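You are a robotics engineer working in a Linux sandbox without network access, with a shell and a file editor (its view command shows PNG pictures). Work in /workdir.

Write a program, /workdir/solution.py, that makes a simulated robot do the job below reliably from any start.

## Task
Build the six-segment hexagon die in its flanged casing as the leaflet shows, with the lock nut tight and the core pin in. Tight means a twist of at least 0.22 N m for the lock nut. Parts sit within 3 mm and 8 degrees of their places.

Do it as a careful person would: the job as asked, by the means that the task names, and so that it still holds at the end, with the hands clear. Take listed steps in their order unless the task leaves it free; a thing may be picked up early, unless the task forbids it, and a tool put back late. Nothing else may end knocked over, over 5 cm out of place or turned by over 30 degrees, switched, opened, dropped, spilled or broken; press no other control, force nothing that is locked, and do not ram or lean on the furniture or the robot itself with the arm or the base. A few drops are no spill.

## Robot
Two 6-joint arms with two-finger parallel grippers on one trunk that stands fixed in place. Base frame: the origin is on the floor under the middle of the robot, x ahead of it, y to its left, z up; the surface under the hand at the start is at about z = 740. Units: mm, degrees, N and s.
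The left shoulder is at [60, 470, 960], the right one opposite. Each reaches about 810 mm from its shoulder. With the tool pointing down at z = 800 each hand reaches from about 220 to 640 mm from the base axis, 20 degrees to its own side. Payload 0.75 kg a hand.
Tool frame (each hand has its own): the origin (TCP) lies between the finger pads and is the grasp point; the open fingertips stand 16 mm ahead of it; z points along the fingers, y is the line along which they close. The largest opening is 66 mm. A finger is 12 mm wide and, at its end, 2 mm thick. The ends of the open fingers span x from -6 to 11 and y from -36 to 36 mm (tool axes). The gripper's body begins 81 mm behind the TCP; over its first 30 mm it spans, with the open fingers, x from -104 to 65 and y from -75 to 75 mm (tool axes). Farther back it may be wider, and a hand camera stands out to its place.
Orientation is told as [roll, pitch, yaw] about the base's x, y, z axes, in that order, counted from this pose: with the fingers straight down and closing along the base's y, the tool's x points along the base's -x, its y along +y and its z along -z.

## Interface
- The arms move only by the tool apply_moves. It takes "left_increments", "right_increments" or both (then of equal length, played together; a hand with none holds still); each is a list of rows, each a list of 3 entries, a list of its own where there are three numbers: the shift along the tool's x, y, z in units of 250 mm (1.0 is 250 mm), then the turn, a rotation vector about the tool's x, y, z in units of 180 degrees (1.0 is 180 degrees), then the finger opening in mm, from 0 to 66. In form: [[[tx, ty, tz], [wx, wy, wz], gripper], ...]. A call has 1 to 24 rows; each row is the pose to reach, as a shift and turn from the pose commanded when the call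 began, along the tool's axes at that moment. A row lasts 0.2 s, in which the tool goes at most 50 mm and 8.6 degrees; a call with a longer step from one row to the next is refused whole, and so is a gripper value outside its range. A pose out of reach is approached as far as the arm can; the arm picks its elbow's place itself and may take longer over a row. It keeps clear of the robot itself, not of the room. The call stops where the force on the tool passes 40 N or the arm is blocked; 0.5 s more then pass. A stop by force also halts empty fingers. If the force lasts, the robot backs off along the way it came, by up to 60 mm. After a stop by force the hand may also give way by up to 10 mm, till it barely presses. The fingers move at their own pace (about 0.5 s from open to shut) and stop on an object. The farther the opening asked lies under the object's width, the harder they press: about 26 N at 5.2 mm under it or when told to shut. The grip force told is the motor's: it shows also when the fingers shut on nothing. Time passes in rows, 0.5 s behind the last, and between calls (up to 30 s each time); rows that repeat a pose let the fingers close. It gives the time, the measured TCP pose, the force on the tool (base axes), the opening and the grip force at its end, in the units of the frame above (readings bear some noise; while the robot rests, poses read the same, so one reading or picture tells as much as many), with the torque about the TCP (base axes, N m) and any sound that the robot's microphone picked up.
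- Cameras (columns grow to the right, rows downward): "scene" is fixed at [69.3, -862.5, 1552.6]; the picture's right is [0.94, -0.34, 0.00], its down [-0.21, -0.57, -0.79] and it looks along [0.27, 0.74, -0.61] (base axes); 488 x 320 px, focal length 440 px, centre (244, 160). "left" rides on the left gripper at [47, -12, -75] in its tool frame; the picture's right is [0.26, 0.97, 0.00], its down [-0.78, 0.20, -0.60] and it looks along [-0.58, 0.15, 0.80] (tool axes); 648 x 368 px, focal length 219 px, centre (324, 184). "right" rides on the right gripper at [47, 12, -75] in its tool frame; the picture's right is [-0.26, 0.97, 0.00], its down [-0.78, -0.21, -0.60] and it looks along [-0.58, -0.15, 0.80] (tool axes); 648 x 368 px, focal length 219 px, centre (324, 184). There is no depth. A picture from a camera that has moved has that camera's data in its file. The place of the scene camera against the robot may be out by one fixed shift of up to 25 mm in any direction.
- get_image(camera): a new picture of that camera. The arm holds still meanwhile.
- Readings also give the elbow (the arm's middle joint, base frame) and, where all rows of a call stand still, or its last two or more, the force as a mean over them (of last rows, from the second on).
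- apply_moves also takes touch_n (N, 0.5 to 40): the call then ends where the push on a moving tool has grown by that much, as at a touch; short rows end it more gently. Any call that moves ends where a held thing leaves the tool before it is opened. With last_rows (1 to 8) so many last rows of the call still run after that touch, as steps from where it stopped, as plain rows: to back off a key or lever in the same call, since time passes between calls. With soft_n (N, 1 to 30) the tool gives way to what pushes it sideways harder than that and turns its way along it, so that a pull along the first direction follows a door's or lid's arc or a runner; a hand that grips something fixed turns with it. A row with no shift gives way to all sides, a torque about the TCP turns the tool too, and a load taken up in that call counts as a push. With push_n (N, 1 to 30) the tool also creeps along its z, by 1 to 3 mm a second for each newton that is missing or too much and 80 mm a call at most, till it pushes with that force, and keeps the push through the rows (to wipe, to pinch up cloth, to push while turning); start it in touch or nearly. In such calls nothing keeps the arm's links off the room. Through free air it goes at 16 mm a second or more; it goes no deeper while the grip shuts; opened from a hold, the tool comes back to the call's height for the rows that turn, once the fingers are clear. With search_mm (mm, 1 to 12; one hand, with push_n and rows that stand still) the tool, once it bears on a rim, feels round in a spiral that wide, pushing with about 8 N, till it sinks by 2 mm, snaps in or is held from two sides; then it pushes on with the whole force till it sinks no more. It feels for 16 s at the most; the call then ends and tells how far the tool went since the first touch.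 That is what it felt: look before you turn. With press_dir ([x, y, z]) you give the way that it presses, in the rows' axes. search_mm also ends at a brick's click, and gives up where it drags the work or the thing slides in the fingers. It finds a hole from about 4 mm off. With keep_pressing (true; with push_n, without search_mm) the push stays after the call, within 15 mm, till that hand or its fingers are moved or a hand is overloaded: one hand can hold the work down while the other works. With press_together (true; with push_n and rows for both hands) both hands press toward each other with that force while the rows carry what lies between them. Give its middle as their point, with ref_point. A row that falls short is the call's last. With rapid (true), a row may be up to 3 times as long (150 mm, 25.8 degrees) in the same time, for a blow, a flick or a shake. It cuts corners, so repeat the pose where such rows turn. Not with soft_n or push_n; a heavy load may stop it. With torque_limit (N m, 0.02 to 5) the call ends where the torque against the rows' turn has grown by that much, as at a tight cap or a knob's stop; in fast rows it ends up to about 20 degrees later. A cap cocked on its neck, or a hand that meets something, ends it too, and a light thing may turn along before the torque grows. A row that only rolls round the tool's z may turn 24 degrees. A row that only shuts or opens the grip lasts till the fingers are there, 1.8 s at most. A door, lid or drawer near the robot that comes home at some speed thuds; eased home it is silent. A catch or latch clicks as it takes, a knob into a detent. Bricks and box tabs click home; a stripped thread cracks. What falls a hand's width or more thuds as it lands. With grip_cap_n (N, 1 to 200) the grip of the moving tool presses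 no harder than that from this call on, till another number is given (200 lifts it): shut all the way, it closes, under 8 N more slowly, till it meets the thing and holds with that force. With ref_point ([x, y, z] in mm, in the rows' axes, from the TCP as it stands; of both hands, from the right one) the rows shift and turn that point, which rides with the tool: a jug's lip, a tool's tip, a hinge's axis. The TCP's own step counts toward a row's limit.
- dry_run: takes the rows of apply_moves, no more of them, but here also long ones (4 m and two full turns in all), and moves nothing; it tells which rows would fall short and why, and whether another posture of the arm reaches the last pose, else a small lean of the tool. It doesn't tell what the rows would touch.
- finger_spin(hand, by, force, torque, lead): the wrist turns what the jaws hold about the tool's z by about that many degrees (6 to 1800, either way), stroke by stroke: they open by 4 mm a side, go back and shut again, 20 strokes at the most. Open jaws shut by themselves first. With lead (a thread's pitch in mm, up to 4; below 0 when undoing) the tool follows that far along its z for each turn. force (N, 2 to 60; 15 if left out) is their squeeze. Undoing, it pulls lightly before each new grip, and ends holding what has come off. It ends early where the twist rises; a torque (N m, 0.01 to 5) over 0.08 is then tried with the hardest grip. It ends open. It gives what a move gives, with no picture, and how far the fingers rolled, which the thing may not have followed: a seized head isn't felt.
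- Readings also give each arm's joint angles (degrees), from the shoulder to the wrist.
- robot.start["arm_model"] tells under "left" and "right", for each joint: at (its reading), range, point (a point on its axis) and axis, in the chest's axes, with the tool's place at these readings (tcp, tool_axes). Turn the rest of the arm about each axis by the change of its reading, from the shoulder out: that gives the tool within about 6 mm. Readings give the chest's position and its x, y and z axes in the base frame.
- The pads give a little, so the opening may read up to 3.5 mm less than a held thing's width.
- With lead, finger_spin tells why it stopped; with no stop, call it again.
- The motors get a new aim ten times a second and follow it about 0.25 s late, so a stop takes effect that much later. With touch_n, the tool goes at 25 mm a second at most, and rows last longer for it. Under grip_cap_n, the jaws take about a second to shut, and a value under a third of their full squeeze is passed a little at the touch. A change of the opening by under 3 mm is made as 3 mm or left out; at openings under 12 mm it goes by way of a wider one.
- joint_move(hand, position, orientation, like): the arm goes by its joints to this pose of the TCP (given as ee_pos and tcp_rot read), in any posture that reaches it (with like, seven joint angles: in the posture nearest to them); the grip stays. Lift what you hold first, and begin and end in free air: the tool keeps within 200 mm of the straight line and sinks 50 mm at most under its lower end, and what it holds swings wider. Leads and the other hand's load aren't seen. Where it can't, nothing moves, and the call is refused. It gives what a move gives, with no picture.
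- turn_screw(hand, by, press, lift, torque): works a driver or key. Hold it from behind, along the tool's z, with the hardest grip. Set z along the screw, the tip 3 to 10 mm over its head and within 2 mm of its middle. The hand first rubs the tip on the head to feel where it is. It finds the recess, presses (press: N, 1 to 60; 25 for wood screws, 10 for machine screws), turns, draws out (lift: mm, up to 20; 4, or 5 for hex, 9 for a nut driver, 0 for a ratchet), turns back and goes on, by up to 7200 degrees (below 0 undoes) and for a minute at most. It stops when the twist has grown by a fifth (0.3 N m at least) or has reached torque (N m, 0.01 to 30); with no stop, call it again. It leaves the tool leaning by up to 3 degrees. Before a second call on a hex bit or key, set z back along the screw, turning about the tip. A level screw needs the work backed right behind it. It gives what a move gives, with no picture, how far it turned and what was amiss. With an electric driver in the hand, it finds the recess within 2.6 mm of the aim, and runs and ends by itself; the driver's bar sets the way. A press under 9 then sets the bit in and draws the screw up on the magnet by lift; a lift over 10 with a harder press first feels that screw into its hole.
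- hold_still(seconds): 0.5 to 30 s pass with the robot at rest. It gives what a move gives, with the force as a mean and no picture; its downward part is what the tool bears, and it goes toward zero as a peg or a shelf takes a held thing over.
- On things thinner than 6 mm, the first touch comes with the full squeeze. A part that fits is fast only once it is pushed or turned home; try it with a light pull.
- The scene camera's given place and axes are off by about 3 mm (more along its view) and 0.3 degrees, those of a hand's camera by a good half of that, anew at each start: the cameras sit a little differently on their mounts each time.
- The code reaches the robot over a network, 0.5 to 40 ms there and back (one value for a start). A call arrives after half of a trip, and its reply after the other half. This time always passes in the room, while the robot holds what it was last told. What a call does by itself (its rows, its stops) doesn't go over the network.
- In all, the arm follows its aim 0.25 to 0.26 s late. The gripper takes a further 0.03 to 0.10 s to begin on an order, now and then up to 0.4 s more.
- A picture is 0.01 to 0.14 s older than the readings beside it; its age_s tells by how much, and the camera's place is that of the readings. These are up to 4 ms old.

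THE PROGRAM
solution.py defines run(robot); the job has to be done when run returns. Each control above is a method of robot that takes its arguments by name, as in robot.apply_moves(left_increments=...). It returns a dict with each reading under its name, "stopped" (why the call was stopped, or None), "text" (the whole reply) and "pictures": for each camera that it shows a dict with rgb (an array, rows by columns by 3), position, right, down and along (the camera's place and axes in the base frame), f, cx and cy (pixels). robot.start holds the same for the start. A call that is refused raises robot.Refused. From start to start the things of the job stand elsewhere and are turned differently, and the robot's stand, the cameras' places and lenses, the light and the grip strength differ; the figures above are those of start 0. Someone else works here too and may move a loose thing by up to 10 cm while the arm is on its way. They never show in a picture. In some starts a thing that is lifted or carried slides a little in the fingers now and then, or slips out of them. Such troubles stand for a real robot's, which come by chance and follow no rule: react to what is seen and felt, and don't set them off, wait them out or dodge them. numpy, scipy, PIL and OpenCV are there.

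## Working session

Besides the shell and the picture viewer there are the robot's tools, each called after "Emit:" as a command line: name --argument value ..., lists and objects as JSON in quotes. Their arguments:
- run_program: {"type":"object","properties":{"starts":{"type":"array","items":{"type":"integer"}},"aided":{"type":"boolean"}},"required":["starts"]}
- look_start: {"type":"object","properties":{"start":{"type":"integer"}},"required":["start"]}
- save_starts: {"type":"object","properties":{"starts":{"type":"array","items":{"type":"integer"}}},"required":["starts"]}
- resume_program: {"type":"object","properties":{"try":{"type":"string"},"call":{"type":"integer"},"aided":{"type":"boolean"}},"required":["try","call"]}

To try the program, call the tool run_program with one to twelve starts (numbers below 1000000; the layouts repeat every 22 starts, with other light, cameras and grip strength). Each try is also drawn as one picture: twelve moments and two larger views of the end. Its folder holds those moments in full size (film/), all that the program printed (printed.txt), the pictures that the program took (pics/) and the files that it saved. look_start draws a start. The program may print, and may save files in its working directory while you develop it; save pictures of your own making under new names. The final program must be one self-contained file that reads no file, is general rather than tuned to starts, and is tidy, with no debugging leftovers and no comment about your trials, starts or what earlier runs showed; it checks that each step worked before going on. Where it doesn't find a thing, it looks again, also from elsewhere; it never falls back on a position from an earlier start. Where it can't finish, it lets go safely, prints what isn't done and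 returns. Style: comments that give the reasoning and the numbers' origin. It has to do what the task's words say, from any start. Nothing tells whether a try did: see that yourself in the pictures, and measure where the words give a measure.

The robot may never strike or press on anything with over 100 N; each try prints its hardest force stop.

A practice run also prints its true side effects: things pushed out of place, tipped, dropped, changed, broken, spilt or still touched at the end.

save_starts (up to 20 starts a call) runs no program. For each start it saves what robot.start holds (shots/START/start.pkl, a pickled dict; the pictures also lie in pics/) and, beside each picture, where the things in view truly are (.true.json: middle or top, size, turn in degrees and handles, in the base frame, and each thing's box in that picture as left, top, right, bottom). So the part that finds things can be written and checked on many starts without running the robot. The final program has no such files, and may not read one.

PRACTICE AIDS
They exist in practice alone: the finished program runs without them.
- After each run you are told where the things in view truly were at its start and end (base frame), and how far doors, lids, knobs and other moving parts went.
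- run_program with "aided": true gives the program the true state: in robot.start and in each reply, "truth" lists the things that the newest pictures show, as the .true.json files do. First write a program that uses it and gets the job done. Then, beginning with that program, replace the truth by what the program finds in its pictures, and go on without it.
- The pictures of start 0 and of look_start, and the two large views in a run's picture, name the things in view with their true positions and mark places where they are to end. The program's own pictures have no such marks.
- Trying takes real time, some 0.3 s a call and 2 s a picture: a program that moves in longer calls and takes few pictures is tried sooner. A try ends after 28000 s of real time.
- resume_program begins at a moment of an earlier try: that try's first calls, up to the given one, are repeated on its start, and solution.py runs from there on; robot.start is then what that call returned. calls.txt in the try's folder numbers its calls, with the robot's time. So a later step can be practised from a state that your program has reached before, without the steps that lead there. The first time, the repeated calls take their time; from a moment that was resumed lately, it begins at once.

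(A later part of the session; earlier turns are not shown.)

```bash
cd /workdir && cat src/90_job.py
```

```text
# ---------------------------------------------------------------------------- the job

THREAD_START, NUT_HOME, PITCH = 32.0, 26.0, 2.0     # the nut's foot where the thread takes and when tight
# Where each part is put in the casing (height of its foot), in the leaflet's order.
SEATS = {"ejector": HOLE_FLOOR, "segment": POCKET_FLOOR, "ring": BOSS_TOP, "nut": THREAD_START, "pin": HOLE_FLOOR}
LANE = 53.0                         # the flange's radius and 7 mm
DIE_TOP = 50.0                      # of the seated segments and the ring
TWIST, LEAST_TWIST = .29, .24       # N m: aimed at, and accepted; the task asks for 0.22
# Limits that end a hopeless job. Each of the eleven parts may take several steps to bring within reach.
MOST_STEPS, MOST_TROUBLES, MOST_IN_A_ROW = 90, 30, 5
# A part's way in, as heights in the casing: where its foot is clear of all, the rim it has to pass, and
# the floor for the fingertips. Then how far outward of its seat it comes down, how far it is swayed
# if it catches, and by how much the fingers open.
WAY_IN = {
    "ejector": (BOSS_TOP - 8, POCKET_FLOOR, BOSS_TOP + 1.5, 0, 3, 8),
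    "segment": (DIE_TOP, BOSS_TOP, DIE_TOP + .3, 7, 2, 5),
    "ring": (DIE_TOP, DIE_TOP, BOSS_TOP + 1.5, 0, 3, 12),
    "nut": (DIE_TOP, DIE_TOP, 0, 0, 0, 12),
    "pin": (56, 46, 56, 0, 0, 12),
}
# How to put down a part that can't be stood up yet, and the cost of that. A segment comes nearer to
# standing on its inner face; let go on a sharp edge, it falls onto a flank.
LAID = {"ejector": [(LYING["ejector"][0], 6)],
        "segment": [(LYING["segment"][0], 6), (laid("segment", 10.6, 90), 14)],
        "nut": [(laid("nut", 29, roll), 10) for roll in (0, 180)],
        "pin": [(laid("pin", height, roll, tilt), cost) for roll in (0, 180)
                for height, tilt, cost in ((4.9, 86.8, 6), (20, 60, 30))]}
NO_PROSPECT = 10.0                  # the further cost where it could not be stood up from there either


class Job(Hands):
    """The leaflet's steps."""

    def __init__(self, robot):
        super().__init__(robot)
        self.surveys = 0                # made in search of a part; each is from other viewpoints
        self.shaken = []                # segments in the casing that a falling part may have knocked out
        self.twist = 0.0                # that the lock nut has been seen to bear
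        self.idle = [.07]               # torque readings while it ran freely: the wrist's own friction

    @property
    def casing(self):
        return self.scene.of_kind("casing")[0]

    def loose(self, kind):
        return [thing for thing in self.scene.of_kind(kind) if thing.parent is None]

    def built(self, kind):
        return [thing for thing in self.scene.of_kind(kind) if isinstance(thing.parent, Thing)]

    def to_do(self):
        steps = [kind for kind in SEATS if len(self.built(kind)) < WANTED[kind]]
        if self.twist < LEAST_TWIST:
            steps.insert(len(steps) - ("pin" in steps), "tight nut")
        return steps

    def seats(self, kind, anywhere=False):
        """The poses in the casing that the next part of this kind may take."""
        if kind != "segment":
            return [pose(SEATS[kind] * UP, about(2, yaw)) for yaw in range(0, 360, SHAPES[kind].period or 20)]
        seats = [pose(SEATS[kind] * UP, about(2, yaw)) @ pose([SEGMENT_SEAT, 0, 0]) for yaw in range(0, 360, 60)]
        taken = [any(norm((t.local - seat)[:2, 3]) < 6 for t in self.built(kind)) for seat in seats]
        # Next to one that is in, so that only the last goes between two others.
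        return [seat for k, seat in enumerate(seats) if not taken[k] and (
            anywhere or not any(taken) or taken[k - 1] or taken[(k + 1) % 6])]

    def builders(self):
        """The arms that reach the casing well enough to build in it."""
        strains = [self.strain(arm, self.casing.middle(), 70) for arm in self.arms]
        return [arm for arm, strain in zip(self.arms, strains) if strain <= max(LIMIT, min(strains))]

    def best_plan(self, things, places, purpose):
        """The cheapest (thing, arm, grip, place), or None. Either end of a lying part may become
        its top, and any side of the standing pin its front."""
        plans = []
        for thing in things:
            T = thing.local
            if thing.kind == "pin":
                alike = [T @ pose(R=about(2, yaw)) for yaw in range(10, 180, 10) if thing.perched or not lies(T)]
            else:
                alike = [upended(thing)] * bool(T[2, 2] < .95 and thing.kind != "nut")
            for thing.local in [T] + alike:
                plan = self.plan(thing, places, purpose)
                plans += [(plan[0], thing, thing.local, plan[1:])] if plan else []
            thing.local = T
        if plans:
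            _, thing, T, plan = min(plans, key=lambda plan: plan[0])
            if T is not thing.local:
                self.scene.put(thing, T)
            return (thing, *plan)

    # -- making ready

    def good_spots(self, arm, thing, lying, allowed):
        """A few (spot, cost) to put a part. It should be well inside the mat, with room round it, where
        a builder can take it upright. Lying, it needs room for a leaning gripper, and reach from all sides."""
        spots, gaps = self.free_spots(thing, thing.shape.radius + 14)
        strain = np.min([self.strain(builder, spots) for builder in self.builders()], axis=0)
        own, way = self.strain(arm, spots), norm((spots - thing.middle())[:, :2], axis=1)
        cost = np.maximum(strain - COMFORT + 10, 0) / 12 + 8 * (strain > STRETCH - 14) + np.maximum(own - COMFORT, 0) / 40
        cost += np.maximum(25 - gaps, 0) / 15 + np.maximum(70 - inside(self.mat, spots), 0) / 30 + way / 300
        cost += lying * (np.maximum(own - 470, 0) / 40 + np.maximum(60 - gaps, 0) / 20)
        usable, best = allowed(spots) & ((way > 25) | (thing.parent is arm)), []
        for spot, cost in sorted(zip(spots[usable], cost[usable]), key=lambda pair: pair[1]):
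            if len(best) < 10 and all(norm(spot - other) > 20 for other, _ in best):
                best.append((spot, cost))
        return best

    def prospects(self, thing, frames):
        """What it will cost to stand up a part that lies in one of these frames, with its top end along x.
        It has to be pinched across, by a tool that leans towards that end as far as the table allows."""
        point = np.array([thing.shape.height / 2 - 8, 0, 9])
        tools = frames[:, None] @ np.array([pinch(point, 90, 45), pinch(point, -90, -35)])
        arms = self.builders() if thing.kind == "pin" else self.arms
        costs = np.min([np.maximum(self.ease(arm, tools), self.ease(arm, self.stand_off(tools))) for arm in arms], axis=0)
        for i, k in np.argwhere(costs < NO_PROSPECT):
            costs[i, k] += max(10 - self.clearance(tools[i, k], 25, thing), 0)
        return np.minimum(costs.min(1, initial=np.inf), NO_PROSPECT)

    def stations(self, arm, thing, allowed=lambda spots: True):
        """Poses to put a part down in, and their costs."""
        places, costs, yaws = [], [], np.arange(0, 360, 20)
        for spot, cost in self.good_spots(arm, thing, False, allowed) if thing.kind != "pin" else []:
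            places += [standing(*spot[:2], yaw) for yaw in yaws]
            costs += [cost] * len(yaws)
        if thing.kind in LAID and (lies(thing.pose()) or thing.awry or thing.parent or thing.kind == "pin"):
            for spot, cost in self.good_spots(arm, thing, True, allowed):
                frames = np.array([standing(*spot[:2], yaw) for yaw in yaws])
                ahead = self.prospects(thing, frames)
                ahead = (np.roll(ahead, -1) + 3 * ahead + np.roll(ahead, 1)) / 5      # it may roll a little
                if thing.kind not in ("pin", "nut"):        # either end may be the top
                    ahead = np.minimum(ahead, np.roll(ahead, len(yaws) // 2))
                for rest, extra in LAID[thing.kind]:
                    places += list(raised(frames @ rest, 3))
                    costs += list(cost + extra + ahead)
        return np.reshape(places, (-1, 4, 4)), np.array(costs)

    def carry(self, thing, allowed):
        """Takes a part to a better place or posture, if there is a way."""
        plan = self.best_plan([thing], {arm: self.stations(arm, thing, allowed) for arm in self.arms}, "carry")
        if plan:
            _, arm, grip, place = plan
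            self.pick(arm, thing, grip)
            self.set_down(arm, place)
        return bool(plan)

    def drag(self, thing, allowed):
        """Slides a lying part out of a corner to where there is room to turn it, if there is a way."""
        here = thing.middle() * [1, 1, 0] + TABLE * UP
        others = [t for t in self.scene.things if t.parent is None and t is not thing]
        rims = np.concatenate([apply(t.local, t.shape.points[::6]) for t in others])
        needed = np.minimum(norm((rims - here)[:, :2], axis=1) - 3, thing.shape.radius + 10)

        def open_way(spots):
            clear = (off_line(rims, here, spots[:, None]) > needed).all(1)
            new = (norm(spots[:, None] - np.reshape(thing.trail, (-1, 3)), axis=2) > 60).all(1)
            return allowed(spots) & (norm(spots - here, axis=1) < 130) & clear & new

        places = {}
        for arm in self.arms:
            spots = self.good_spots(arm, thing, True, open_way)
            poses = np.reshape([pose(spot - here) @ thing.local for spot, _ in spots], (-1, 4, 4))
            places[arm] = poses, [cost for _, cost in spots]
        plan = self.plan(thing, places, "slide")
        if plan:
            self.slide(plan[1], thing, *plan[2:])
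            thing.trail.append(here)
        return bool(plan)

    def shift(self, things, allowed=lambda spots: True, casing_too=True):
        """Moves the first of these parts that can be moved. If none can, a neighbour makes room;
        the casing does so last, and only with `casing_too`."""
        def distance(points):
            return norm((points - things[0].middle())[..., :2], axis=-1)

        def aside(spots):
            return allowed(spots) & (distance(spots) > 120)

        near = [t for t in self.scene.things if t.kind in SEATS and t.parent is None and t not in things
                and distance(t.middle()) < 110]
        for thing in things + sorted(near, key=lambda t: distance(t.middle()) + 100 * (t.kind == "pin")):
            where = allowed if thing in things else aside
            if self.carry(thing, where) or lies(thing.local) and not thing.awry and self.drag(thing, where):
                return True
        if casing_too and distance(self.casing.middle()) < 110 and any(self.place_casing(at_least=d) for d in (50, 25)):
            return True
        self.forget(things[0])          # it may rest otherwise than it seemed, so it is looked at afresh
        raise Trouble("no way to take hold of the " + things[0].kind)

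    def place_casing(self, for_both=False, at_least=0):
        """Step 1: the casing has to stand where an upright hand reaches it. It is too heavy to lift, so it is
        slid there, once the parts in its way have been moved. If the way is free, it may later be slid to where
        both hands reach it, so that parts need not be passed across, or `at_least` so far aside, to make room.
        Tells if there was a way."""
        casing, here = self.casing, self.casing.local[:3, 3]
        spots = grid((290 - 30 * bool(at_least), -320), (560, 340), 10).reshape(-1, 3) + TABLE * UP
        strain = np.sort([self.strain(arm, spots, 70) for arm in self.arms], axis=0)[int(for_both)]
        cost = norm(spots - here, axis=1) / 60 + np.maximum(strain - COMFORT + 15, 0) / 8
        cost += 100 * ((strain > LIMIT - 8) | (norm(spots - here, axis=1) < at_least) | (norm(spots[:, :2], axis=1) < 290))
        cost += (10 if at_least else 100) * (inside(self.mat, spots) < 50) + 100 * (inside(self.mat, spots) < 30)
        in_way = {}
        for thing in self.scene.things:
            if thing.parent is None and thing is not casing:
                rim = apply(thing.local, thing.shape.points[::8])[:, None]
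                depth = (np.minimum(LANE, off_line(rim, here, here) - 1) - off_line(rim, here, spots)).max(0)
                if at_least and thing.kind != "block":      # in such need, a part may be brushed in passing
                    cost += 3 * np.maximum(depth, 0)
                else:
                    in_way[thing] = depth > 0
                    cost += in_way[thing] * (100 if for_both or thing.kind in ("block", "pin") else 2)
                cost += np.maximum(LANE + 20 - off_line(rim, spots, spots).min(0), 0) / 20
        best = cost.argmin()
        blockers = [thing for thing in in_way if in_way[thing][best]]
        if cost[best] > 100:
            return False
        if blockers:
            room = LANE + blockers[0].shape.radius + 12
            return self.shift(blockers, lambda free: off_line(free, here, spots[best]) > room, casing_too=False)
        if self.built("nut"):
            self.slide_die(spots[best] - here)
            return True
        place = pose(spots[best] - here) @ casing.local
        plan = self.plan(casing, dict.fromkeys(self.arms, (place[None], np.zeros(1))), "slide")
        if plan:
            self.slide(plan[1], casing, *plan[2:])
        return bool(plan)

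    # -- building

    def tool_for(self, arm, seat, height, outward=0.0):
        """The tool's pose that holds the part over its seat, with its foot at this height in the casing."""
        T = self.casing.pose() @ seat @ pose([outward, 0, height - seat[2, 3]]) @ inverse(arm.held.local)
        if arm.held.shape.period == 0:      # a round part's own turn is of no account
            axis = self.casing.pose() @ pose(height * UP)
            T = axis @ pose(R=about(2, wrap(arm.yaw - heading(T[:3, 1])))) @ inverse(axis) @ T
        return T

    def sight(self, arm, turn=8):
        """One picture gives both the part in the fingers and the casing, so the arm's errors drop out."""
        view, casing = self.look(arm), self.casing
        if arm.held:
            self.fit_held(view, .06)
        for thing in self.scene.things:
            if thing.parent is casing:
                self.scene.put(thing, thing.seat, casing, SEATED + [0, 0, .8 * (thing.kind == "nut"), 0, 0, 0])
        if self.scene.track([view], casing, [.7, .7, 0, 0, 0, 1], turn) < THERE:
            self.forget(casing)
            raise Trouble("the casing is not where it was")
        return view

    def sink(self, arm, T, sway=0.0):
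        """Lowers the part to T. Where it lands on a rim, it is rubbed round lightly till it drops in.
        The soft arm skids outward as it presses, so the aim leads the tool by as much as it lagged before."""
        aim, turns = T, np.arange(1, 13) * 2 * np.pi / 10
        arm.move(T, 15, free=False)
        for radius in (.8, 1.4, 2, 2.6, 1.4):
            self.check_hold(arm)
< truncated lines 260-265 >
...              # 5 mm below the touch, the arm presses with about 3 N
                aim = pose(short * UP + np.clip(lag * 5 / -lag[2], -5, 4)) @ T
            path = [pose(radius * np.array([np.cos(a), np.sin(a), 0])) @ aim @ pose(R=about(2, sway * np.sin(2.5 * a)))
                    for a in turns if radius] + [aim] * 2
            arm.follow([q for q in map(arm.joints_for, path) if q is not None], free=False)
        return -arm.miss(T)[2] < 2

    def insert(self, arm, seat, clear, rim, floor, outward, sway):
        """Leads the part in from the height `clear` over the `rim`, till it is home or the fingertips
        are down at `floor`."""
        arm.yaw = heading((self.casing.pose() @ seat @ inverse(arm.held.local))[:3, 1])
        for _ in range(4):
            self.examine(arm, self.tool_for(arm, seat, clear + 10, outward))
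            self.travel(arm, self.tool_for(arm, seat, clear + 10, outward))
            self.sight(arm)
            arm.move(self.tool_for(arm, seat, clear + 4, outward), 30)
            self.sight(arm)
            tip = apply(inverse(arm.held.local), FEELER[:2])[:, 2].min()
            end = max(seat[2, 3] + 1, floor - tip)
            if outward:
                arm.settle(self.tool_for(arm, seat, clear + 4, outward), 1.5)
                arm.move(self.tool_for(arm, seat, rim + 3, outward), 30, free=False)
                arm.move(self.tool_for(arm, seat, rim + 3, -.5), 15, free=False)
                arm.settle(self.tool_for(arm, seat, rim + 3, -.5), 1.6, 2, free=False)
            else:
                arm.settle(self.tool_for(arm, seat, rim + 3), .7, 4)
            if self.sink(arm, self.tool_for(arm, seat, max(end, rim - 6)), sway) and (
                    end >= rim - 6 or self.sink(arm, self.tool_for(arm, seat, end), sway)):
                return
            arm.move(self.tool_for(arm, seat, rim + 3), 20, free=False)
            arm.move(self.tool_for(arm, seat, clear + 8, outward), 30, free=False)
        arm.held.seat = None
        raise Trouble("the %s does not go in" % arm.held.kind)

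    def let_go(self, arm, play):
        self.release(arm, arm.held.seat, self.casing, play)
        arm.move(raised(arm.true_pose(), 22), 40, free=False)

    def over_seat(self, arm, seat, height):
        """The upright tool, as it would hold a segment in this seat, with the fingertips at this height."""
        T = self.casing.pose() @ seat
        point = apply(T, (height - POCKET_FLOOR) * UP)
        tools = [pinch(point, heading(T[:3, 0]) + flip, 0, FEELER[:2].mean(0)) for flip in (0, 180)]
        return min(tools, key=lambda T: abs(arm.readings(T)[0][5] - arm.q[5]) + 999 * (arm.joints_for(T) is None))

    def feel(self, arm, seat):
        """Presses on a segment's seat with the shut fingers, and tells how far what is in it stands proud.
        A segment that is wedged drops home when it is rubbed."""
        def tool(height):
            return self.over_seat(arm, seat @ pose([1, 0, 0]), DIE_TOP + height)

        if norm(arm.miss(tool(20))[:3]) > 15:
            self.travel(arm, tool(25))
            self.sight(arm)
        arm.fingers(0)
        arm.move(tool(10), 40, free=False)
        arm.settle(tool(10), 1.5, 2)
        for _ in range(3):
            arm.move(tool(-5), 20, free=False)
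            proud = -arm.miss(tool(0))[2]
            if proud < 1.8:
                break
            self.sink(arm, tool(0), 6)
        arm.move(tool(20), 40, free=False)
        return proud

    def check_segment(self, arm, thing):
        """A segment that stays wedged is drawn out again, to be put in anew."""
        proud = self.feel(arm, thing.seat)
        if proud < -2.7:
            self.forget(thing)
            raise Trouble("the segment is not in its seat")
        if proud > 4:
            T = self.over_seat(arm, thing.seat, DIE_TOP + max(proud - 7, .5))
            self.scene.put(thing, raised(thing.seat, proud), self.casing, SEATED)
            arm.fingers(22)
            arm.move(T, 20, free=False)
            arm.fingers(0)
            self.attach(arm, thing, Grip(inverse(thing.pose()) @ T, 12, 0))
            arm.width = HOLDS["segment"][1] - 1.3
            arm.move(raised(T, 36 - proud), 20, free=False)
            raise Trouble("the segment was wedged")

    def shows_in_seat(self, arm, thing, least):
        arm.fingers(max(arm.grip, 45))
        return self.scene.support([self.sight(arm)], thing) > least

    def build(self, kind):
        """Takes up a part of this kind to build it in, or else brings one to where that can be done from."""
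        seats = np.array([self.casing.pose() @ seat for seat in self.seats(kind)])
        things = sorted(self.loose(kind), key=lambda t: (not lies(t.local), norm(t.middle() - self.casing.middle())))
        plan = self.best_plan(things, dict.fromkeys(self.builders(), (seats, np.zeros(len(seats)))), "build")
        if plan is None:
            others = [arm for arm in self.arms if arm not in self.builders()]
            across = any(self.strain(arm, t.middle()) < self.strain(self.builders()[0], t.middle())
                         for arm in others for t in things)
            return across and not lies(things[0].local) and self.place_casing(for_both=True) or self.shift(things)
        thing, arm, grip, place = plan
        seat = inverse(self.casing.pose()) @ place
        self.pick(arm, thing, grip)
        thing.seat = seat
        self.build_in(arm, thing)

    def build_in(self, arm, thing):
        *heights, play = WAY_IN[thing.kind]
        self.insert(arm, thing.seat, *heights)
        self.let_go(arm, play)
        if thing.kind == "segment":
            self.check_segment(arm, thing)
        elif not self.shows_in_seat(arm, thing, THERE):
            self.forget(thing)
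            raise Trouble("the %s is not in its seat" % thing.kind)

    def fell_on(self, kind, near, within):
        """Whether a lost part turns up on or against a thing near by. It may have dropped into its seat."""
        gaps = {t: norm((t.middle() - near)[:2]) - t.shape.radius for t in self.scene.things if t.parent is None}
        for base in sorted((t for t in gaps if within[0] <= gaps[t] < within[1]), key=gaps.get):
            seats = self.seats(kind, anywhere=True) if base.kind == "casing" and kind == self.to_do()[0] else []
            poses = [base.pose() @ seat for seat in seats[:1 if kind in ("nut", "pin") else 6]]
            thing = self.find_perched(kind, base, poses)
            for seat, T in zip(seats, poses) if thing else []:
                if norm(apply(T, thing.shape.middle) - thing.middle()) < 2.5 and abs(thing.local[2, 2]) > .99:
                    thing.seat, thing.perched = seat, False
                    self.scene.put(thing, seat, base, SEATED)
                    if kind == "segment":
                        self.check_segment(self.builders()[0], thing)
                    break
            if thing:
                return True
        return False

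    # -- the lock nut

    def grip_nut(self, arm, nut, roll):
        """Takes the nut on the wrist's axis, with the wrist at this angle."""
        def tool():
            T = self.casing.pose() @ pose((nut.seat[2, 3] + HOLDS["nut"][3] + PAD[2]) * UP, DOWN)
            return T @ pose(R=about(2, roll - arm.readings(T)[0][5]))

        arm.fingers(66)
        if norm(arm.miss(tool())[:3]) > 6:
            self.travel(arm, raised(tool(), 24))
            self.sight(arm)
            arm.settle(raised(tool(), 24), 1.5)
        arm.move(tool(), 60, free=False)
        arm.settle(tool(), .8, 4)
        arm.fingers(0)
        if abs(arm.opening + 1 - HOLDS["nut"][1]) > 3:
            raise Trouble("the fingers did not get round the nut")

    def leave_nut(self, arm, nut, turned):
        """Lets go without turning back. The casing has gone with the hand, and may have turned."""
        self.scene.put(self.casing, pose((arm.true_pose()[:3, 3] - nut.middle()) * [1, 1, 0]) @ self.casing.local)
        arm.fingers(66)
        arm.resync()
        nut.seat = pose(np.clip(nut.seat[2, 3] - PITCH * turned / 360, NUT_HOME, THREAD_START) * UP)
        self.sight(arm, 40)

    def screw(self):
        """Runs the nut down stroke by stroke till the torque rises, then tightens it."""
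        nut = self.built("nut")[0]
        arm = min(self.builders(), key=lambda arm: arm not in self.busy)
        for _ in range(9):              # three turns of thread make five strokes; the rest are to spare
            self.grip_nut(arm, nut, -114)
            torque = arm.roll(228, 12, push_n=6, torque_limit=.15)
            stiff = torque is None or torque > .25
            self.idle += [torque] * (not stiff)
            self.leave_nut(arm, nut, arm.q[5] + 114)
            if stiff and nut.local[2, 3] < NUT_HOME + 1.5:
                return self.tighten(arm, nut)
            if stiff:                   # a cocked nut is backed off, to take the thread anew
                self.grip_nut(arm, nut, 114)
                arm.roll(-228, 12, push_n=4)
                self.leave_nut(arm, nut, -228)
        raise Trouble("the nut does not go down")

    def tighten(self, arm, nut):
        """Only the table's friction holds the casing: 0.19 N m, and 0.011 more for each newton of push.
        But the push also eats into the pads' hold; 0.3 of the grip's force leaves enough for the twist.
        No stop on torque is used here, since the wrist swings back after one and loosens the nut."""
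        twists = []
        for _ in range(3):
            self.grip_nut(arm, nut, -60)
            push = float(np.clip(.3 * arm.reply[arm.name + "_grasp_force"], 6, 10))
            twists += [(arm.roll(by, 2, push_n=push) or 0) - np.median(self.idle) for by in (18, 8)]
            self.twist = np.mean(sorted(twists)[-2:])       # one reading is only good to 0.03
            self.leave_nut(arm, nut, 0)
            if self.twist > TWIST:
                break
        if self.twist < LEAST_TWIST:
            raise Trouble("the nut is not tight")

    def slide_die(self, shift):
        """With the nut on, the casing is slid by the nut. That may loosen it, so it is tightened anew."""
        nut, arm = self.built("nut")[0], self.builders()[0]
        self.grip_nut(arm, nut, 0)
        self.twist = 0.0
        try:
            self.haul(arm, shift + 2 * UP)
        finally:
            self.leave_nut(arm, nut, 0)
        self.tighten(arm, nut)

    # -- the whole

    def seek(self, kind, near=None):
        """Looks for a part: first round where it was, then all over the bench from ever new viewpoints."""
        dropped = near is not None and kind != "casing"
        if near is not None and self.search(kind, self.look_at(near, 190, (0, 55, -55)), near[:2] - 140, near[:2] + 140):
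            return
        if dropped and self.fell_on(kind, near, (-np.inf, 40)):
            return
        self.surveys += 1
        if not (self.search(kind, self.survey((0, 25, -15, 12)[self.surveys % 4]), *BENCH)
                or dropped and self.fell_on(kind, near, (40, 150))):
            raise Trouble("can't find the " + kind)

    def free_hand(self, arm):
        """Puts a part that is still held on the table, in any way that the present grip allows."""
        thing = arm.held
        arm.move(self.over(arm, arm.true_pose(), self.tops(thing.middle(), thing.middle(), 30)), 40, free=False)
        self.fit_held(self.look(arm))
        places, costs = self.stations(arm, thing)
        costs = costs + self.ease(arm, places @ inverse(thing.local))
        for k in np.argsort(costs)[:np.isfinite(costs).sum()]:
            if self.clearance(places[k] @ inverse(thing.local), min(round(arm.width) + 18, 66), thing) > 8:
                return self.set_down(arm, places[k])
        raise Trouble("no place to put the %s down" % thing.kind)

    def check_hands(self):
        """After a trouble: notes a part that has left the fingers, and opens fingers that hold nothing."""
        for arm in self.arms:
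            if arm.held and arm.opening < arm.width - 3:
                if norm((arm.held.middle() - self.casing.middle())[:2]) < 70 and not self.built("ring"):
                    self.shaken = self.built("segment")
                self.forget(arm.held)
                arm.held = None
            if arm.grip < 10 and not arm.held:
                arm.fingers(min(arm.opening + 16, 66))
                arm.resync()
        return next((arm for arm in self.arms if arm.held), None)

    def step(self, troubles):
        """Does what comes next. Each step starts from what is known then, so any may be tried again."""
        holder, step = self.check_hands(), self.to_do()[0]
        if holder and (holder.held.seat is None or troubles > 2 or self.lost and holder.held.kind == "nut"):
            self.free_hand(holder)
        elif self.lost:
            self.seek(*self.lost.pop())
        elif holder:
            self.build_in(holder, holder.held)
        elif "casing" in self.missing():
            self.seek("casing")
        elif any(thing.awry for thing in self.scene.things):
            self.shift([thing for thing in self.scene.things if thing.awry])
        elif self.shaken:
            self.check_segment(self.builders()[0], self.shaken.pop())
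        elif step == "tight nut":
            self.screw()
        elif not self.loose(step):
            self.seek(step)
        else:                           # once the building has begun, the casing is less readily moved
            reached = self.strain(self.builders()[0], self.casing.middle(), 70) < LIMIT + 10 * (step != "ejector")
            if reached or not self.place_casing():
                self.build(step)

    def leave(self):
        """Puts down what is still held, and lifts the hands clear."""
        def rise(arm):
            arm.move(self.over(arm, arm.true_pose(), TABLE + 180))

        for action in [self.free_hand] * 2 + [rise] * 2:
            for arm in list(self.busy):
                try:
                    if self.check_hands() is arm or action is rise:
                        action(arm)
                except (Trouble, ValueError) as trouble:
                    print("Trouble:", trouble)

    def run(self):
        troubles = in_a_row = 0
        for _ in range(MOST_STEPS):
            if not self.to_do() or in_a_row > MOST_IN_A_ROW or troubles > MOST_TROUBLES:
                break
            try:
                if self.leaflet is None:
                    self.get_bearings()
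                else:
                    self.step(in_a_row)
                in_a_row = 0
            except (Trouble, ValueError) as trouble:        # the latter: a fit that has broken down
                troubles, in_a_row = troubles + 1, in_a_row + 1
                print("Trouble:", trouble)
        self.leave()
        print("Not done: " + ", ".join(self.to_do()) if self.to_do() else
              "The die is built; the nut bore %.2f N m." % self.twist)


def run(robot):
    Job(robot).run()
```

```bash
cd /workdir && sed -n 285,345p runs/036_start121/log.txt | cut -c1-260
```

```text
 276  476s   > search segment (v56,v57,v58) [151.7  43.0] [431.7 323.0]
 276  476s    adj v58 tool [-0.3  0.4  0.3 -0.0  0.1  0.0] 
 276  476s    > inspect (v56,v57,v58) segment@[211.7 170.5 746.2]
 276  476s     adj v58 tool [0.0 0.0 0.0 0.0 0.0 0.0] 
 286  496s     adj v61 tool [0.0 0.0 0.0 0.0 0.0 0.0] 
 286  496s     > confirm (v59,v60,v61) segment@[211.7 171.0 746.2]
 286  496s      adj v61 tool [-0.0 -0.3  0.3  0.0  0.0  0.0] seg 0.78 d0.5
 286  496s     < confirm 0.78 
 286  496s   < search True 
 286  496s  CHECKPOINT 286 slack 0.26 0.74 0.33 0.10 0.09 0.21 0.26 0.65 0.31 0.10 0.10 0.18
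 286  496s  > build segment
 286  496s   > shift (segment@[211.4 170.9 746.2],segment@[383.4 -82.9 754.0],segment@[581.7 -97.2 754.0])
 286  496s    > pick left segment@[212.0 170.9 746.2] grip(lean 90 w 27)
 288  501s     !! apply_moves left hand out of reach, approached as far as the arm can: row 1 (row 1: the arm would meet the robot's body; short by 8.0 mm and 0.0 degrees) | left joints allow a turn about the tool's z of: [0.0, 0.0]
 289  502s     TROUBLE the left arm's move ended early (fell short)
 289  502s    TROUBLE the left arm's move ended early (fell short)
 289  502s   TROUBLE the left arm's move ended early (fell short)
 289  502s  CHECKPOINT 289 slack 0.26 0.74 0.33 0.10 0.09 0.21 0.26 0.65 0.31 0.10 0.10 0.18
 289  502s  > build segment
 289  502s   > shift (segment@[212.0 170.9 746.2],segment@[383.4 -82.9 754.0],segment@[581.7 -97.2 754.0])
 289  502s    > pick left segment@[212.0 170.9 746.2] grip(lean 90 w 27)
 293  512s     !! apply_moves left hand out of reach, approached as far as the arm can: row 1 (row 1: the arm would meet the robot's body; short by 10.0 mm and 0.0 degrees) | left joints allow a turn about the tool's z of: [330.0, -10.0]
 294  513s     TROUBLE the left arm's move ended early (fell short)
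 294  513s    TROUBLE the left arm's move ended early (fell short)
 294  513s   TROUBLE the left arm's move ended early (fell short)
 294  513s  CHECKPOINT 294 slack 0.26 0.73 0.33 0.10 0.09 0.21 0.26 0.65 0.31 0.10 0.10 0.18
 294  513s  > build segment
 294  513s   > shift (segment@[212.0 170.9 746.2],segment@[383.4 -82.9 754.0],segment@[581.7 -97.2 754.0])
 294  513s    > pick left segment@[212.0 170.9 746.2] grip(lean 90 w 27)
 298  523s     !! apply_moves left hand out of reach, approached as far as the arm can: row 1 (row 1: the arm would meet the robot's body; short by 10.0 mm and 0.0 degrees) | left joints allow a turn about the tool's z of: [140.0, -10.0]
 299  524s     TROUBLE the left arm's move ended early (fell short)
 299  524s    TROUBLE the left arm's move ended early (fell short)
 299  524s   TROUBLE the left arm's move ended early (fell short)
 299  524s  CHECKPOINT 299 slack 0.26 0.73 0.33 0.09 0.08 0.21 0.26 0.65 0.31 0.10 0.10 0.18
 299  524s  > build segment
 299  524s   > shift (segment@[212.0 170.9 746.2],segment@[383.4 -82.9 754.0],segment@[581.7 -97.2 754.0])
 299  524s    > pick left segment@[212.0 170.9 746.2] grip(lean 90 w 27)
 302  529s     !! apply_moves left hand out of reach, approached as far as the arm can: row 1 (row 1: the arm would meet the robot's body; short by 6.0 mm and 0.0 degrees) | left joints allow a turn about the tool's z of: [150.0, -10.0]
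 303  530s     TROUBLE the left arm's move ended early (fell short)
 303  530s    TROUBLE the left arm's move ended early (fell short)
 303  530s   TROUBLE the left arm's move ended early (fell short)
 303  530s  CHECKPOINT 303 slack 0.26 0.73 0.34 0.09 0.08 0.21 0.26 0.65 0.31 0.10 0.10 0.18
 303  530s  > build segment
 303  530s   > shift (segment@[212.0 170.9 746.2],segment@[383.4 -82.9 754.0],segment@[581.7 -97.2 754.0])
 303  530s    > pick left segment@[212.0 170.9 746.2] grip(lean 90 w 27)
 307  540s     !! apply_moves left hand out of reach, approached as far as the arm can: row 1 (row 1: the arm would meet the robot's body; short by 9.0 mm and 0.0 degrees) | left joints allow a turn about the tool's z of: [330.0, -10.0]
 308  540s     TROUBLE the left arm's move ended early (fell short)
 308  540s    TROUBLE the left arm's move ended early (fell short)
 308  540s   TROUBLE the left arm's move ended early (fell short)
 308  540s  CHECKPOINT 308 slack 0.26 0.72 0.34 0.09 0.08 0.20 0.26 0.65 0.31 0.10 0.10 0.18
 308  540s  > build segment
 308  540s   > shift (segment@[212.0 170.9 746.2],segment@[383.4 -82.9 754.0],segment@[581.7 -97.2 754.0])
 308  540s    > pick left segment@[212.0 170.9 746.2] grip(lean 90 w 27)
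 312  550s     !! apply_moves left hand out of reach, approached as far as the arm can: row 1 (row 1: the arm would meet the robot's body; short by 9.0 mm and 0.0 degrees) | left joints allow a turn about the tool's z of: [150.0, -20.0]
 313  551s     TROUBLE the left arm's move ended early (fell short)
 313  551s    TROUBLE the left arm's move ended early (fell short)
 313  551s   TROUBLE the left arm's move ended early (fell short)
```

```bash
cd /workdir && cat src/10_base.py src/20_arm.py
```

```text
"""Builds the six-segment hexagon die: casing, ejector, segments, clamp ring, lock nut, core pin.

The arms' readings are off by far more than the parts' play. So the hand cameras' pictures are fitted with
the parts' edges, which tells both where the parts are and how the arms err (Scene). Each part is looked at
before it is taken, in the fingers, and together with the casing; it is lowered lightly, and checked in its
seat by eye or by touch. Every step starts from what is known then, so a part that has been moved or has
slipped out is searched for and taken again (Job.step).

Units are mm and degrees; poses are 4 x 4 matrices, in the base frame unless said otherwise.
"""
import copy
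import functools

import cv2
import numpy as np
from scipy.ndimage import maximum_filter, minimum_filter
from scipy.optimize import least_squares
from scipy.spatial import ConvexHull
from scipy.spatial.transform import Rotation

TABLE = 740.0                       # height of the bench, from the robot's description
UP = np.array([0.0, 0.0, 1.0])
DOWN = np.diag([-1.0, 1.0, -1.0])   # the tool's axes at roll = pitch = yaw = 0
RAD = np.pi / 180
norm = np.linalg.norm


class Trouble(Exception):
    """A step did not work; the caller may try it again."""


# ---------------------------------------------------------------------------- geometry

def rot(vector):
    return Rotation.from_rotvec(np.asarray(vector, float) * RAD).as_matrix()


def rotvec(R):
    return Rotation.from_matrix(R).as_rotvec() / RAD


def about(axis, angle):
    """Turn about the x, y or z axis (0, 1, 2), for one angle or many."""
    c, s = np.cos(angle * RAD), np.sin(angle * RAD)
    i, j = (axis + 1) % 3, (axis + 2) % 3
    R = np.zeros(np.shape(angle) + (3, 3))
    R[..., axis, axis], R[..., i, i], R[..., i, j], R[..., j, i], R[..., j, j] = 1, c, -s, s, c
    return R


def pose(p=(0, 0, 0), R=None):
    T = np.eye(4)
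    T[:3, 3] = p
    if R is not None:
        T[:3, :3] = R
    return T


def inverse(T):
    return pose(-T[:3, :3].T @ T[:3, 3], T[:3, :3].T)


def apply(T, points):
    return np.asarray(points, float) @ T[:3, :3].T + T[:3, 3]


def step_pose(x):
    """The pose of a shift x[:3] and a rotation vector x[3:]."""
    return pose(x[:3], rot(x[3:]))


def pose_step(T):
    return np.r_[T[:3, 3], rotvec(T[:3, :3])]


def raised(T, height):
    return pose(height * UP) @ T


def spun(T, point, yaw):
    """T, turned about the upright through a point."""
    return pose(point, about(2, yaw)) @ pose(-point) @ T


def wrap(angle, period=360.0):
    return (angle + period / 2) % period - period / 2


def heading(vector):
    return np.arctan2(vector[..., 1], vector[..., 0]) / RAD


def off_line(points, a, b):
    """The level distance of points from the line between a and b; any of the three may be many."""
    p, line = (points - a)[..., :2], (b - a)[..., :2]
    share = np.clip((p * line).sum(-1) / ((line * line).sum(-1) + 1e-9), 0, 1)
    return norm(p - share[..., None] * line, axis=-1)


def grid(low, high, step):
    """Shifts over a level rectangle."""
    x, y = np.meshgrid(np.arange(low[0], high[0] + 1e-6, step), np.arange(low[1], high[1] + 1e-6, step), indexing="ij")
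    return np.stack([x, y, 0 * x], -1)


def outline_of(points):
    return ConvexHull(points[:, :2]).equations


def inside(outline, points):
    """How far inside a convex outline these points lie, seen from above."""
    return -(points[..., :2] @ outline[:, :2].T + outline[:, 2]).max(-1)


def lies(T):
    return bool(abs(T[2, 2]) < .7)


def tool_axes(yaw, lean=0.0):
    """Fingers down and turned by yaw; lean swings them about their closing line, ahead if positive."""
    return about(2, yaw) @ about(1, -lean) @ DOWN


# ---------------------------------------------------------------------------- the arms

LINK_TO_TOOL = np.array([[0.0, 0, 1], [0, 1, 0], [-1, 0, 0]])
UPPER_ARM_KINK = 11.31              # the elbow stands 60 mm ahead of the 300 mm upper arm
# How far the true arm may differ from its readings (one standard deviation): six joint offsets,
# the shoulder's shift and tilt, two link lengths, the droop of three joints per metre of lever,
# and the hand's shift and turn.
ARM_SPREAD = np.array([2, 2, 2, 4, 3, 2, 6, 6, 6, .4, .4, 2, 2, 1.5, 1.5, 1, 2, 2, 2, .3, .3, .3])
# Joint friction as a dead band, measured by rocking the joints: its half width, how far gravity
# shifts its middle per metre of lever, and the scatter of a joint's resting place.
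SLACK = np.array([.3, .85, .25, .12, .12, .3])
SAG = np.array([0, 2.3, 2.2, 0, 0, 0])
SCATTER = np.array([.1, .15, .25, .12, .22, .12])


class Arm:
    """One arm: its kinematics, what has been learned about their errors, and its moves.

    Joint friction acts as a dead band: a joint comes to rest `slack` short of its aim, around
    a `sag` that gravity sets. Every aim is corrected for both, and each free move refines them.
    """

    def __init__(self, robot, name):
        self.robot, self.name = robot, name
        self.side = 1 if name == "left" else -1
        model = robot.start["arm_model"][name]
        points = np.array(model["point"])
        self.shoulder = points[1] + robot.start["chest position"]
        self.links = (norm(points[3] - points[1]), norm(points[5] - points[3]),
                      norm(model["tcp"] - points[5]))
        self.limits = np.array(model["range"])[[0, 1, 3, 4, 5, 6]]
        self.errors, self.wobble = np.zeros(len(ARM_SPREAD)), np.zeros(6)
        self.slack, self.extra_sag = SLACK.copy(), np.zeros(6)
        self.doubt = np.array([np.diag([.1 + s / 7, k / 3]) ** 2 for s, k in zip(SAG, SLACK)])     # of those two
        self.grip, self.held = 66.0, None
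        self.q = np.array(model["at"])[[0, 1, 3, 4, 5, 6]] * [-self.side, 1, 1, -self.side, 1, -self.side]
        self.read(robot.start)
        self.aim = self.q.copy()
        camera = robot.start["pictures"][name]
        self.mount = inverse(self.forward(self.q)) @ camera_pose(camera)

    # -- kinematics; the left arm's mirrored joints are counted like the right arm's

    def forward(self, q, stretch=(0, 0)):
        upper, fore, hand = self.links
        a, b = (q[1] + UPPER_ARM_KINK) * RAD, (q[1] + q[2]) * RAD
        upper, fore = upper + stretch[0], fore + stretch[1]
        waist = about(2, q[0])
        wrist = waist @ [upper * np.sin(a) + fore * np.sin(b), 0, upper * np.cos(a) + fore * np.cos(b)]
        R = waist @ about(1, q[1] + q[2] - 90) @ about(0, q[3]) @ about(1, q[4]) @ about(0, q[5])
        return pose(self.shoulder + wrist + hand * R[:, 0], R @ LINK_TO_TOOL)

    def solve(self, T, stretch=(0, 0)):
        """Joint angles for a pose or many, elbow up; beyond reach the arm just points there."""
        upper, fore, hand = self.links + np.r_[stretch, 0]
        w = T[..., :3, 3] - hand * T[..., :3, 2] - self.shoulder
        bend = np.arccos(np.clip(((w * w).sum(-1) - upper ** 2 - fore ** 2) / (2 * upper * fore), -1, 1))
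        a = np.arctan2(norm(w[..., :2], axis=-1), w[..., 2])
        a = a - np.arctan2(fore * np.sin(bend), upper + fore * np.cos(bend))
        R = about(1, 90 - (a + bend) / RAD) @ about(2, -heading(w)) @ T[..., :3, :3] @ LINK_TO_TOOL.T
        wrist = (np.arctan2(R[..., 1, 0], -R[..., 2, 0]), np.arccos(np.clip(R[..., 0, 0], -1, 1)),
                 np.arctan2(R[..., 0, 1], R[..., 0, 2]))
        return np.stack([heading(w) * RAD, a, bend, *wrist], -1) / RAD + [0, -UPPER_ARM_KINK, UPPER_ARM_KINK, 0, 0, 0]

    def levers(self, q):
        """How far the tool stands out from the joints that bear it, in metres."""
        slopes = q[..., 1] + UPPER_ARM_KINK, q[..., 1] + q[..., 2], q[..., [1, 2, 4]].sum(-1)
        a, b, c = (link * np.sin(slope * RAD) for link, slope in zip(self.links, slopes))
        return np.stack([0 * a, a + b + c, b + c, 0 * a, c, 0 * a], -1) / 1000

    def sag(self, q):
        return SAG * self.levers(q) + self.extra_sag

    def flaws(self, errors=None, wobble=None):
        """The errors, as the shoulder's step, joint offsets, droops, longer links and the hand's step."""
        e = self.errors if errors is None else errors
        tilt = about(0, e[9]) @ about(1, e[10])
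        hand = e[16:22] + (self.wobble if wobble is None else wobble)
        return (pose(self.shoulder + e[6:9] - tilt @ self.shoulder, tilt), e[:6],
                np.array([0, e[13], e[14], 0, e[15], 0]), e[11:13],
                pose(hand[:3], about(0, hand[3]) @ about(1, hand[4]) @ about(2, hand[5])))

    def true_pose(self, q=None, errors=None, wobble=None):
        """Where the tool truly is at these joint readings."""
        q = self.q if q is None else q
        shoulder, offsets, droops, longer, hand = self.flaws(errors, wobble)
        return shoulder @ self.forward(q + offsets + droops * self.levers(q), longer) @ hand

    def readings(self, T):
        """The joint readings at which the tool truly is at T, and the strain: the distance from the
        shoulder to the wrist, which is infinite where the joints can't go."""
        shoulder, offsets, droops, longer, hand = self.flaws()
        q = bent = self.solve(inverse(shoulder) @ T @ inverse(hand), longer)
        for _ in range(3):
            q = bent - offsets - droops * self.levers(q)
        bend = np.maximum(np.minimum(q, bent)[..., 2] - UPPER_ARM_KINK, 0) * RAD
        strain = np.hypot(self.links[0] + self.links[1] * np.cos(bend), self.links[1] * np.sin(bend))
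        in_range = (q > self.limits[:, 0] + 5) & (q < self.limits[:, 1] - [5, 2, 5, 5, 5, 5])
        return q, np.where(in_range.all(-1) & (q[..., 4] > 12), strain, np.inf)

    def joints_for(self, T, spare=2.0):
        """Those readings, or None if T can't be reached with so much to spare."""
        q, strain = self.readings(T)
        return q if strain < self.links[0] + self.links[1] - spare else None

    # -- moves

    def read(self, reply):
        self.reply = reply
        R = Rotation.from_euler("xyz", reply[self.name + "_tcp_rot"], degrees=True).as_matrix() @ DOWN
        q = self.solve(pose(reply[self.name + "_ee_pos"], R))
        self.q = self.q + wrap(q - self.q)
        self.q[5] = -self.side * reply[self.name + "_joint angles"][6] + wrap(
            q[5] + self.side * reply[self.name + "_joint angles"][6])
        self.opening = reply[self.name + "_opening"]

    def resync(self):
        """Give the arm a known aim again, where it stands; needed after a call that changed the aim."""
        self.aim = self.q - self.sag(self.q)
        T = self.forward(self.aim)
        angles = Rotation.from_matrix(T[:3, :3] @ DOWN).as_euler("xyz", degrees=True)
        try:
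            self.read(self.robot.joint_move(hand=self.name, position=T[:3, 3].tolist(), orientation=angles.tolist()))
        except self.robot.Refused:
            pass                    # The aim is then off by the dead band at most, which `sag` takes up.

    def play(self, rows, **options):
        try:
            self.read(self.robot.apply_moves(**{self.name + "_increments": rows}, **options))
        except self.robot.Refused as refusal:
            self.resync()
            raise Trouble("the %s arm's move was refused (%s)" % (self.name, refusal))
        return self.reply

    def send(self, aims):
        """Play these joint aims, one to a row; a step too long for a row is split."""
        poses, last = [], self.aim
        for aim in aims:
            step = pose_step(inverse(self.forward(last)) @ self.forward(aim))
            n = int(max(norm(step[:3]) / 46, norm(step[3:]) / 8.2)) + 1
            poses += [self.forward(last + (aim - last) * (k + 1) / n) for k in range(n)]
            last = aim
        origin = self.forward(self.aim)
        for i in range(0, len(poses), 20):      # 20 rows turn by less than half a circle
            steps = [pose_step(inverse(origin) @ T) for T in poses[i:i + 20]]
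            rows = [[(s[:3] / 250).tolist(), (s[3:] / 180).tolist(), float(self.grip)] for s in steps]
            reply = self.play(rows)
            origin = poses[i + len(rows) - 1]
            if reply["stopped"] or "short by" in reply["text"]:
                self.resync()
                raise Trouble("the %s arm's move ended early (%s)" % (self.name, reply["stopped"] or "fell short"))
        self.aim = last

    def follow(self, path, free=True):
        """Lead the joints through these readings, each aim set beyond its dead band.

        The last aim lies in the middle of the band, so that the joints don't creep on. `free`
        says that the tool touches nothing, so that what is missing at the end is the joints' own doing.
        """
        start, last, way, aims = self.q, self.q, np.zeros(6), []
        for q in path:
            moving = np.abs(q - last) > .02
            way = np.where(moving, np.sign(q - last), way)
            last = np.where(moving, q, last)
            aims.append(last - self.sag(last) + way * self.slack)
        self.send(aims + [aims[-1], last - self.sag(last)])
        self.doubt[:, 0, 0] += (.02 + .03 * SAG) ** 2 * (.3 + norm((last - start)[:5]) / 5)
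        # A joint that has not stirred tells nothing, unless it should have gone well beyond its scatter.
        telling = (np.abs(self.q - start) > .1) | (np.abs(self.q - last) > 1.2 * SCATTER)
        for j in np.flatnonzero(free & (way != 0) & telling):
            h = np.array([1, -way[j]])      # a Kalman filter for the joint's sag and slack
            gain = self.doubt[j] @ h / (h @ self.doubt[j] @ h + SCATTER[j] ** 2)
            self.doubt[j] -= np.outer(gain, h @ self.doubt[j])
            self.extra_sag[j] += gain[0] * (self.q - last)[j]
            self.slack[j] = np.clip(self.slack[j] + gain[1] * (self.q - last)[j], .03, 2)

    def line(self, start, goal, speed=200.0):
        """Joint readings, one to a row, for a straight move that eases out so that the joints don't coast."""
        A, B = self.forward(start), self.forward(goal)
        swing = np.arccos(np.clip(A[:3, 2] @ B[:3, 2], -1, 1)) / RAD
        roll = abs((goal - start) @ [-1, 0, 0, 0, 0, 1])
        rows = max(norm(B[:3, 3] - A[:3, 3]) / (.2 * speed), np.hypot(swing, roll) / 7.5, abs(goal[3] - start[3]) / 10)
        n = 3
        while True:
            pace = np.minimum(np.minimum(.5 * np.arange(1, n + 1), 12 / speed * np.arange(n, 0, -1) ** 2), 1)
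            if pace.sum() >= rows:
                break
            n += 1
        shares = (np.cumsum(pace) / pace.sum())[:, None]
        points, fingers = ((1 - shares) * A[:3, k] + shares * B[:3, k] for k in (3, 2))
        path, by_joints = [], (1 - shares) * start + shares * goal
        for p, z, q in zip(points, fingers / norm(fingers, axis=1)[:, None], by_joints):
            # The roll is led as a joint, so it never takes the way through its end stop.
            y = np.cross(z, [1, 0, 0]) if abs(z[0]) < .8 else np.cross(z, [0, 1, 0])
            y /= norm(y)
            path.append(np.r_[self.solve(pose(p, np.c_[np.cross(y, z), y, z]))[:5], q[5]])
        if np.abs(np.diff([q[3] for q in [start] + path])).max() < 22:
            return path
        # On that way the wrist would come straight and flip over, so all its joints are led as such.
        return [np.r_[least_squares(lambda x: self.forward(np.r_[x, q[3:]])[:3, 3] - p, q[:3]).x, q[3:]]
                for p, q in zip(points, by_joints)]

    def move(self, T, speed=200.0, free=True):
        """Go straight to the true pose T."""
        goal = self.joints_for(T)
        if goal is None:
            raise Trouble("out of the %s arm's reach" % self.name)
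        self.follow(self.line(self.q, goal, speed), free)

    def miss(self, T):
        """The shift and turn that lead from the tool's true pose to T."""
        now = self.true_pose()
        return np.r_[T[:3, 3] - now[:3, 3], rotvec(T[:3, :3] @ now[:3, :3].T)]

    def settle(self, T, within=1.0, tries=3, free=True):
        """Creep closer to T. Every move scatters by about a millimetre, so it may take a few."""
        for k in range(tries):
            miss, enough = self.miss(T), within * (1 + k / 5)
            if norm(miss[:2]) < enough and abs(miss[2]) < 1.3 * enough and norm(miss[3:]) < .6 + enough / 2:
                return
            self.move(T, 30, free)

    def fingers(self, opening):
        self.grip = opening
        self.send([self.aim] * 4)

    def roll(self, by, rate, **options):
        """Turns the wrist by `rate` degrees a row; still rows before that let a push build up.
        Gives the torque against tightening at the end, or None after a stop. The aim is lost."""
        angles = np.sign(by) * np.clip((np.arange(round(abs(by) / rate) + 5) - 2) * rate, 0, abs(by))
        rows = [[[0, 0, 0], [0, 0, float(angle) / 180], float(self.grip)] for angle in angles]
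        reply = self.play(rows, **options)
        return None if reply["stopped"] else reply[self.name + "_torque"][2]


def camera_pose(picture):
    axes = np.c_[picture["right"], picture["down"], picture["along"]]
    return pose(picture["position"], Rotation.from_matrix(axes).as_matrix())
```

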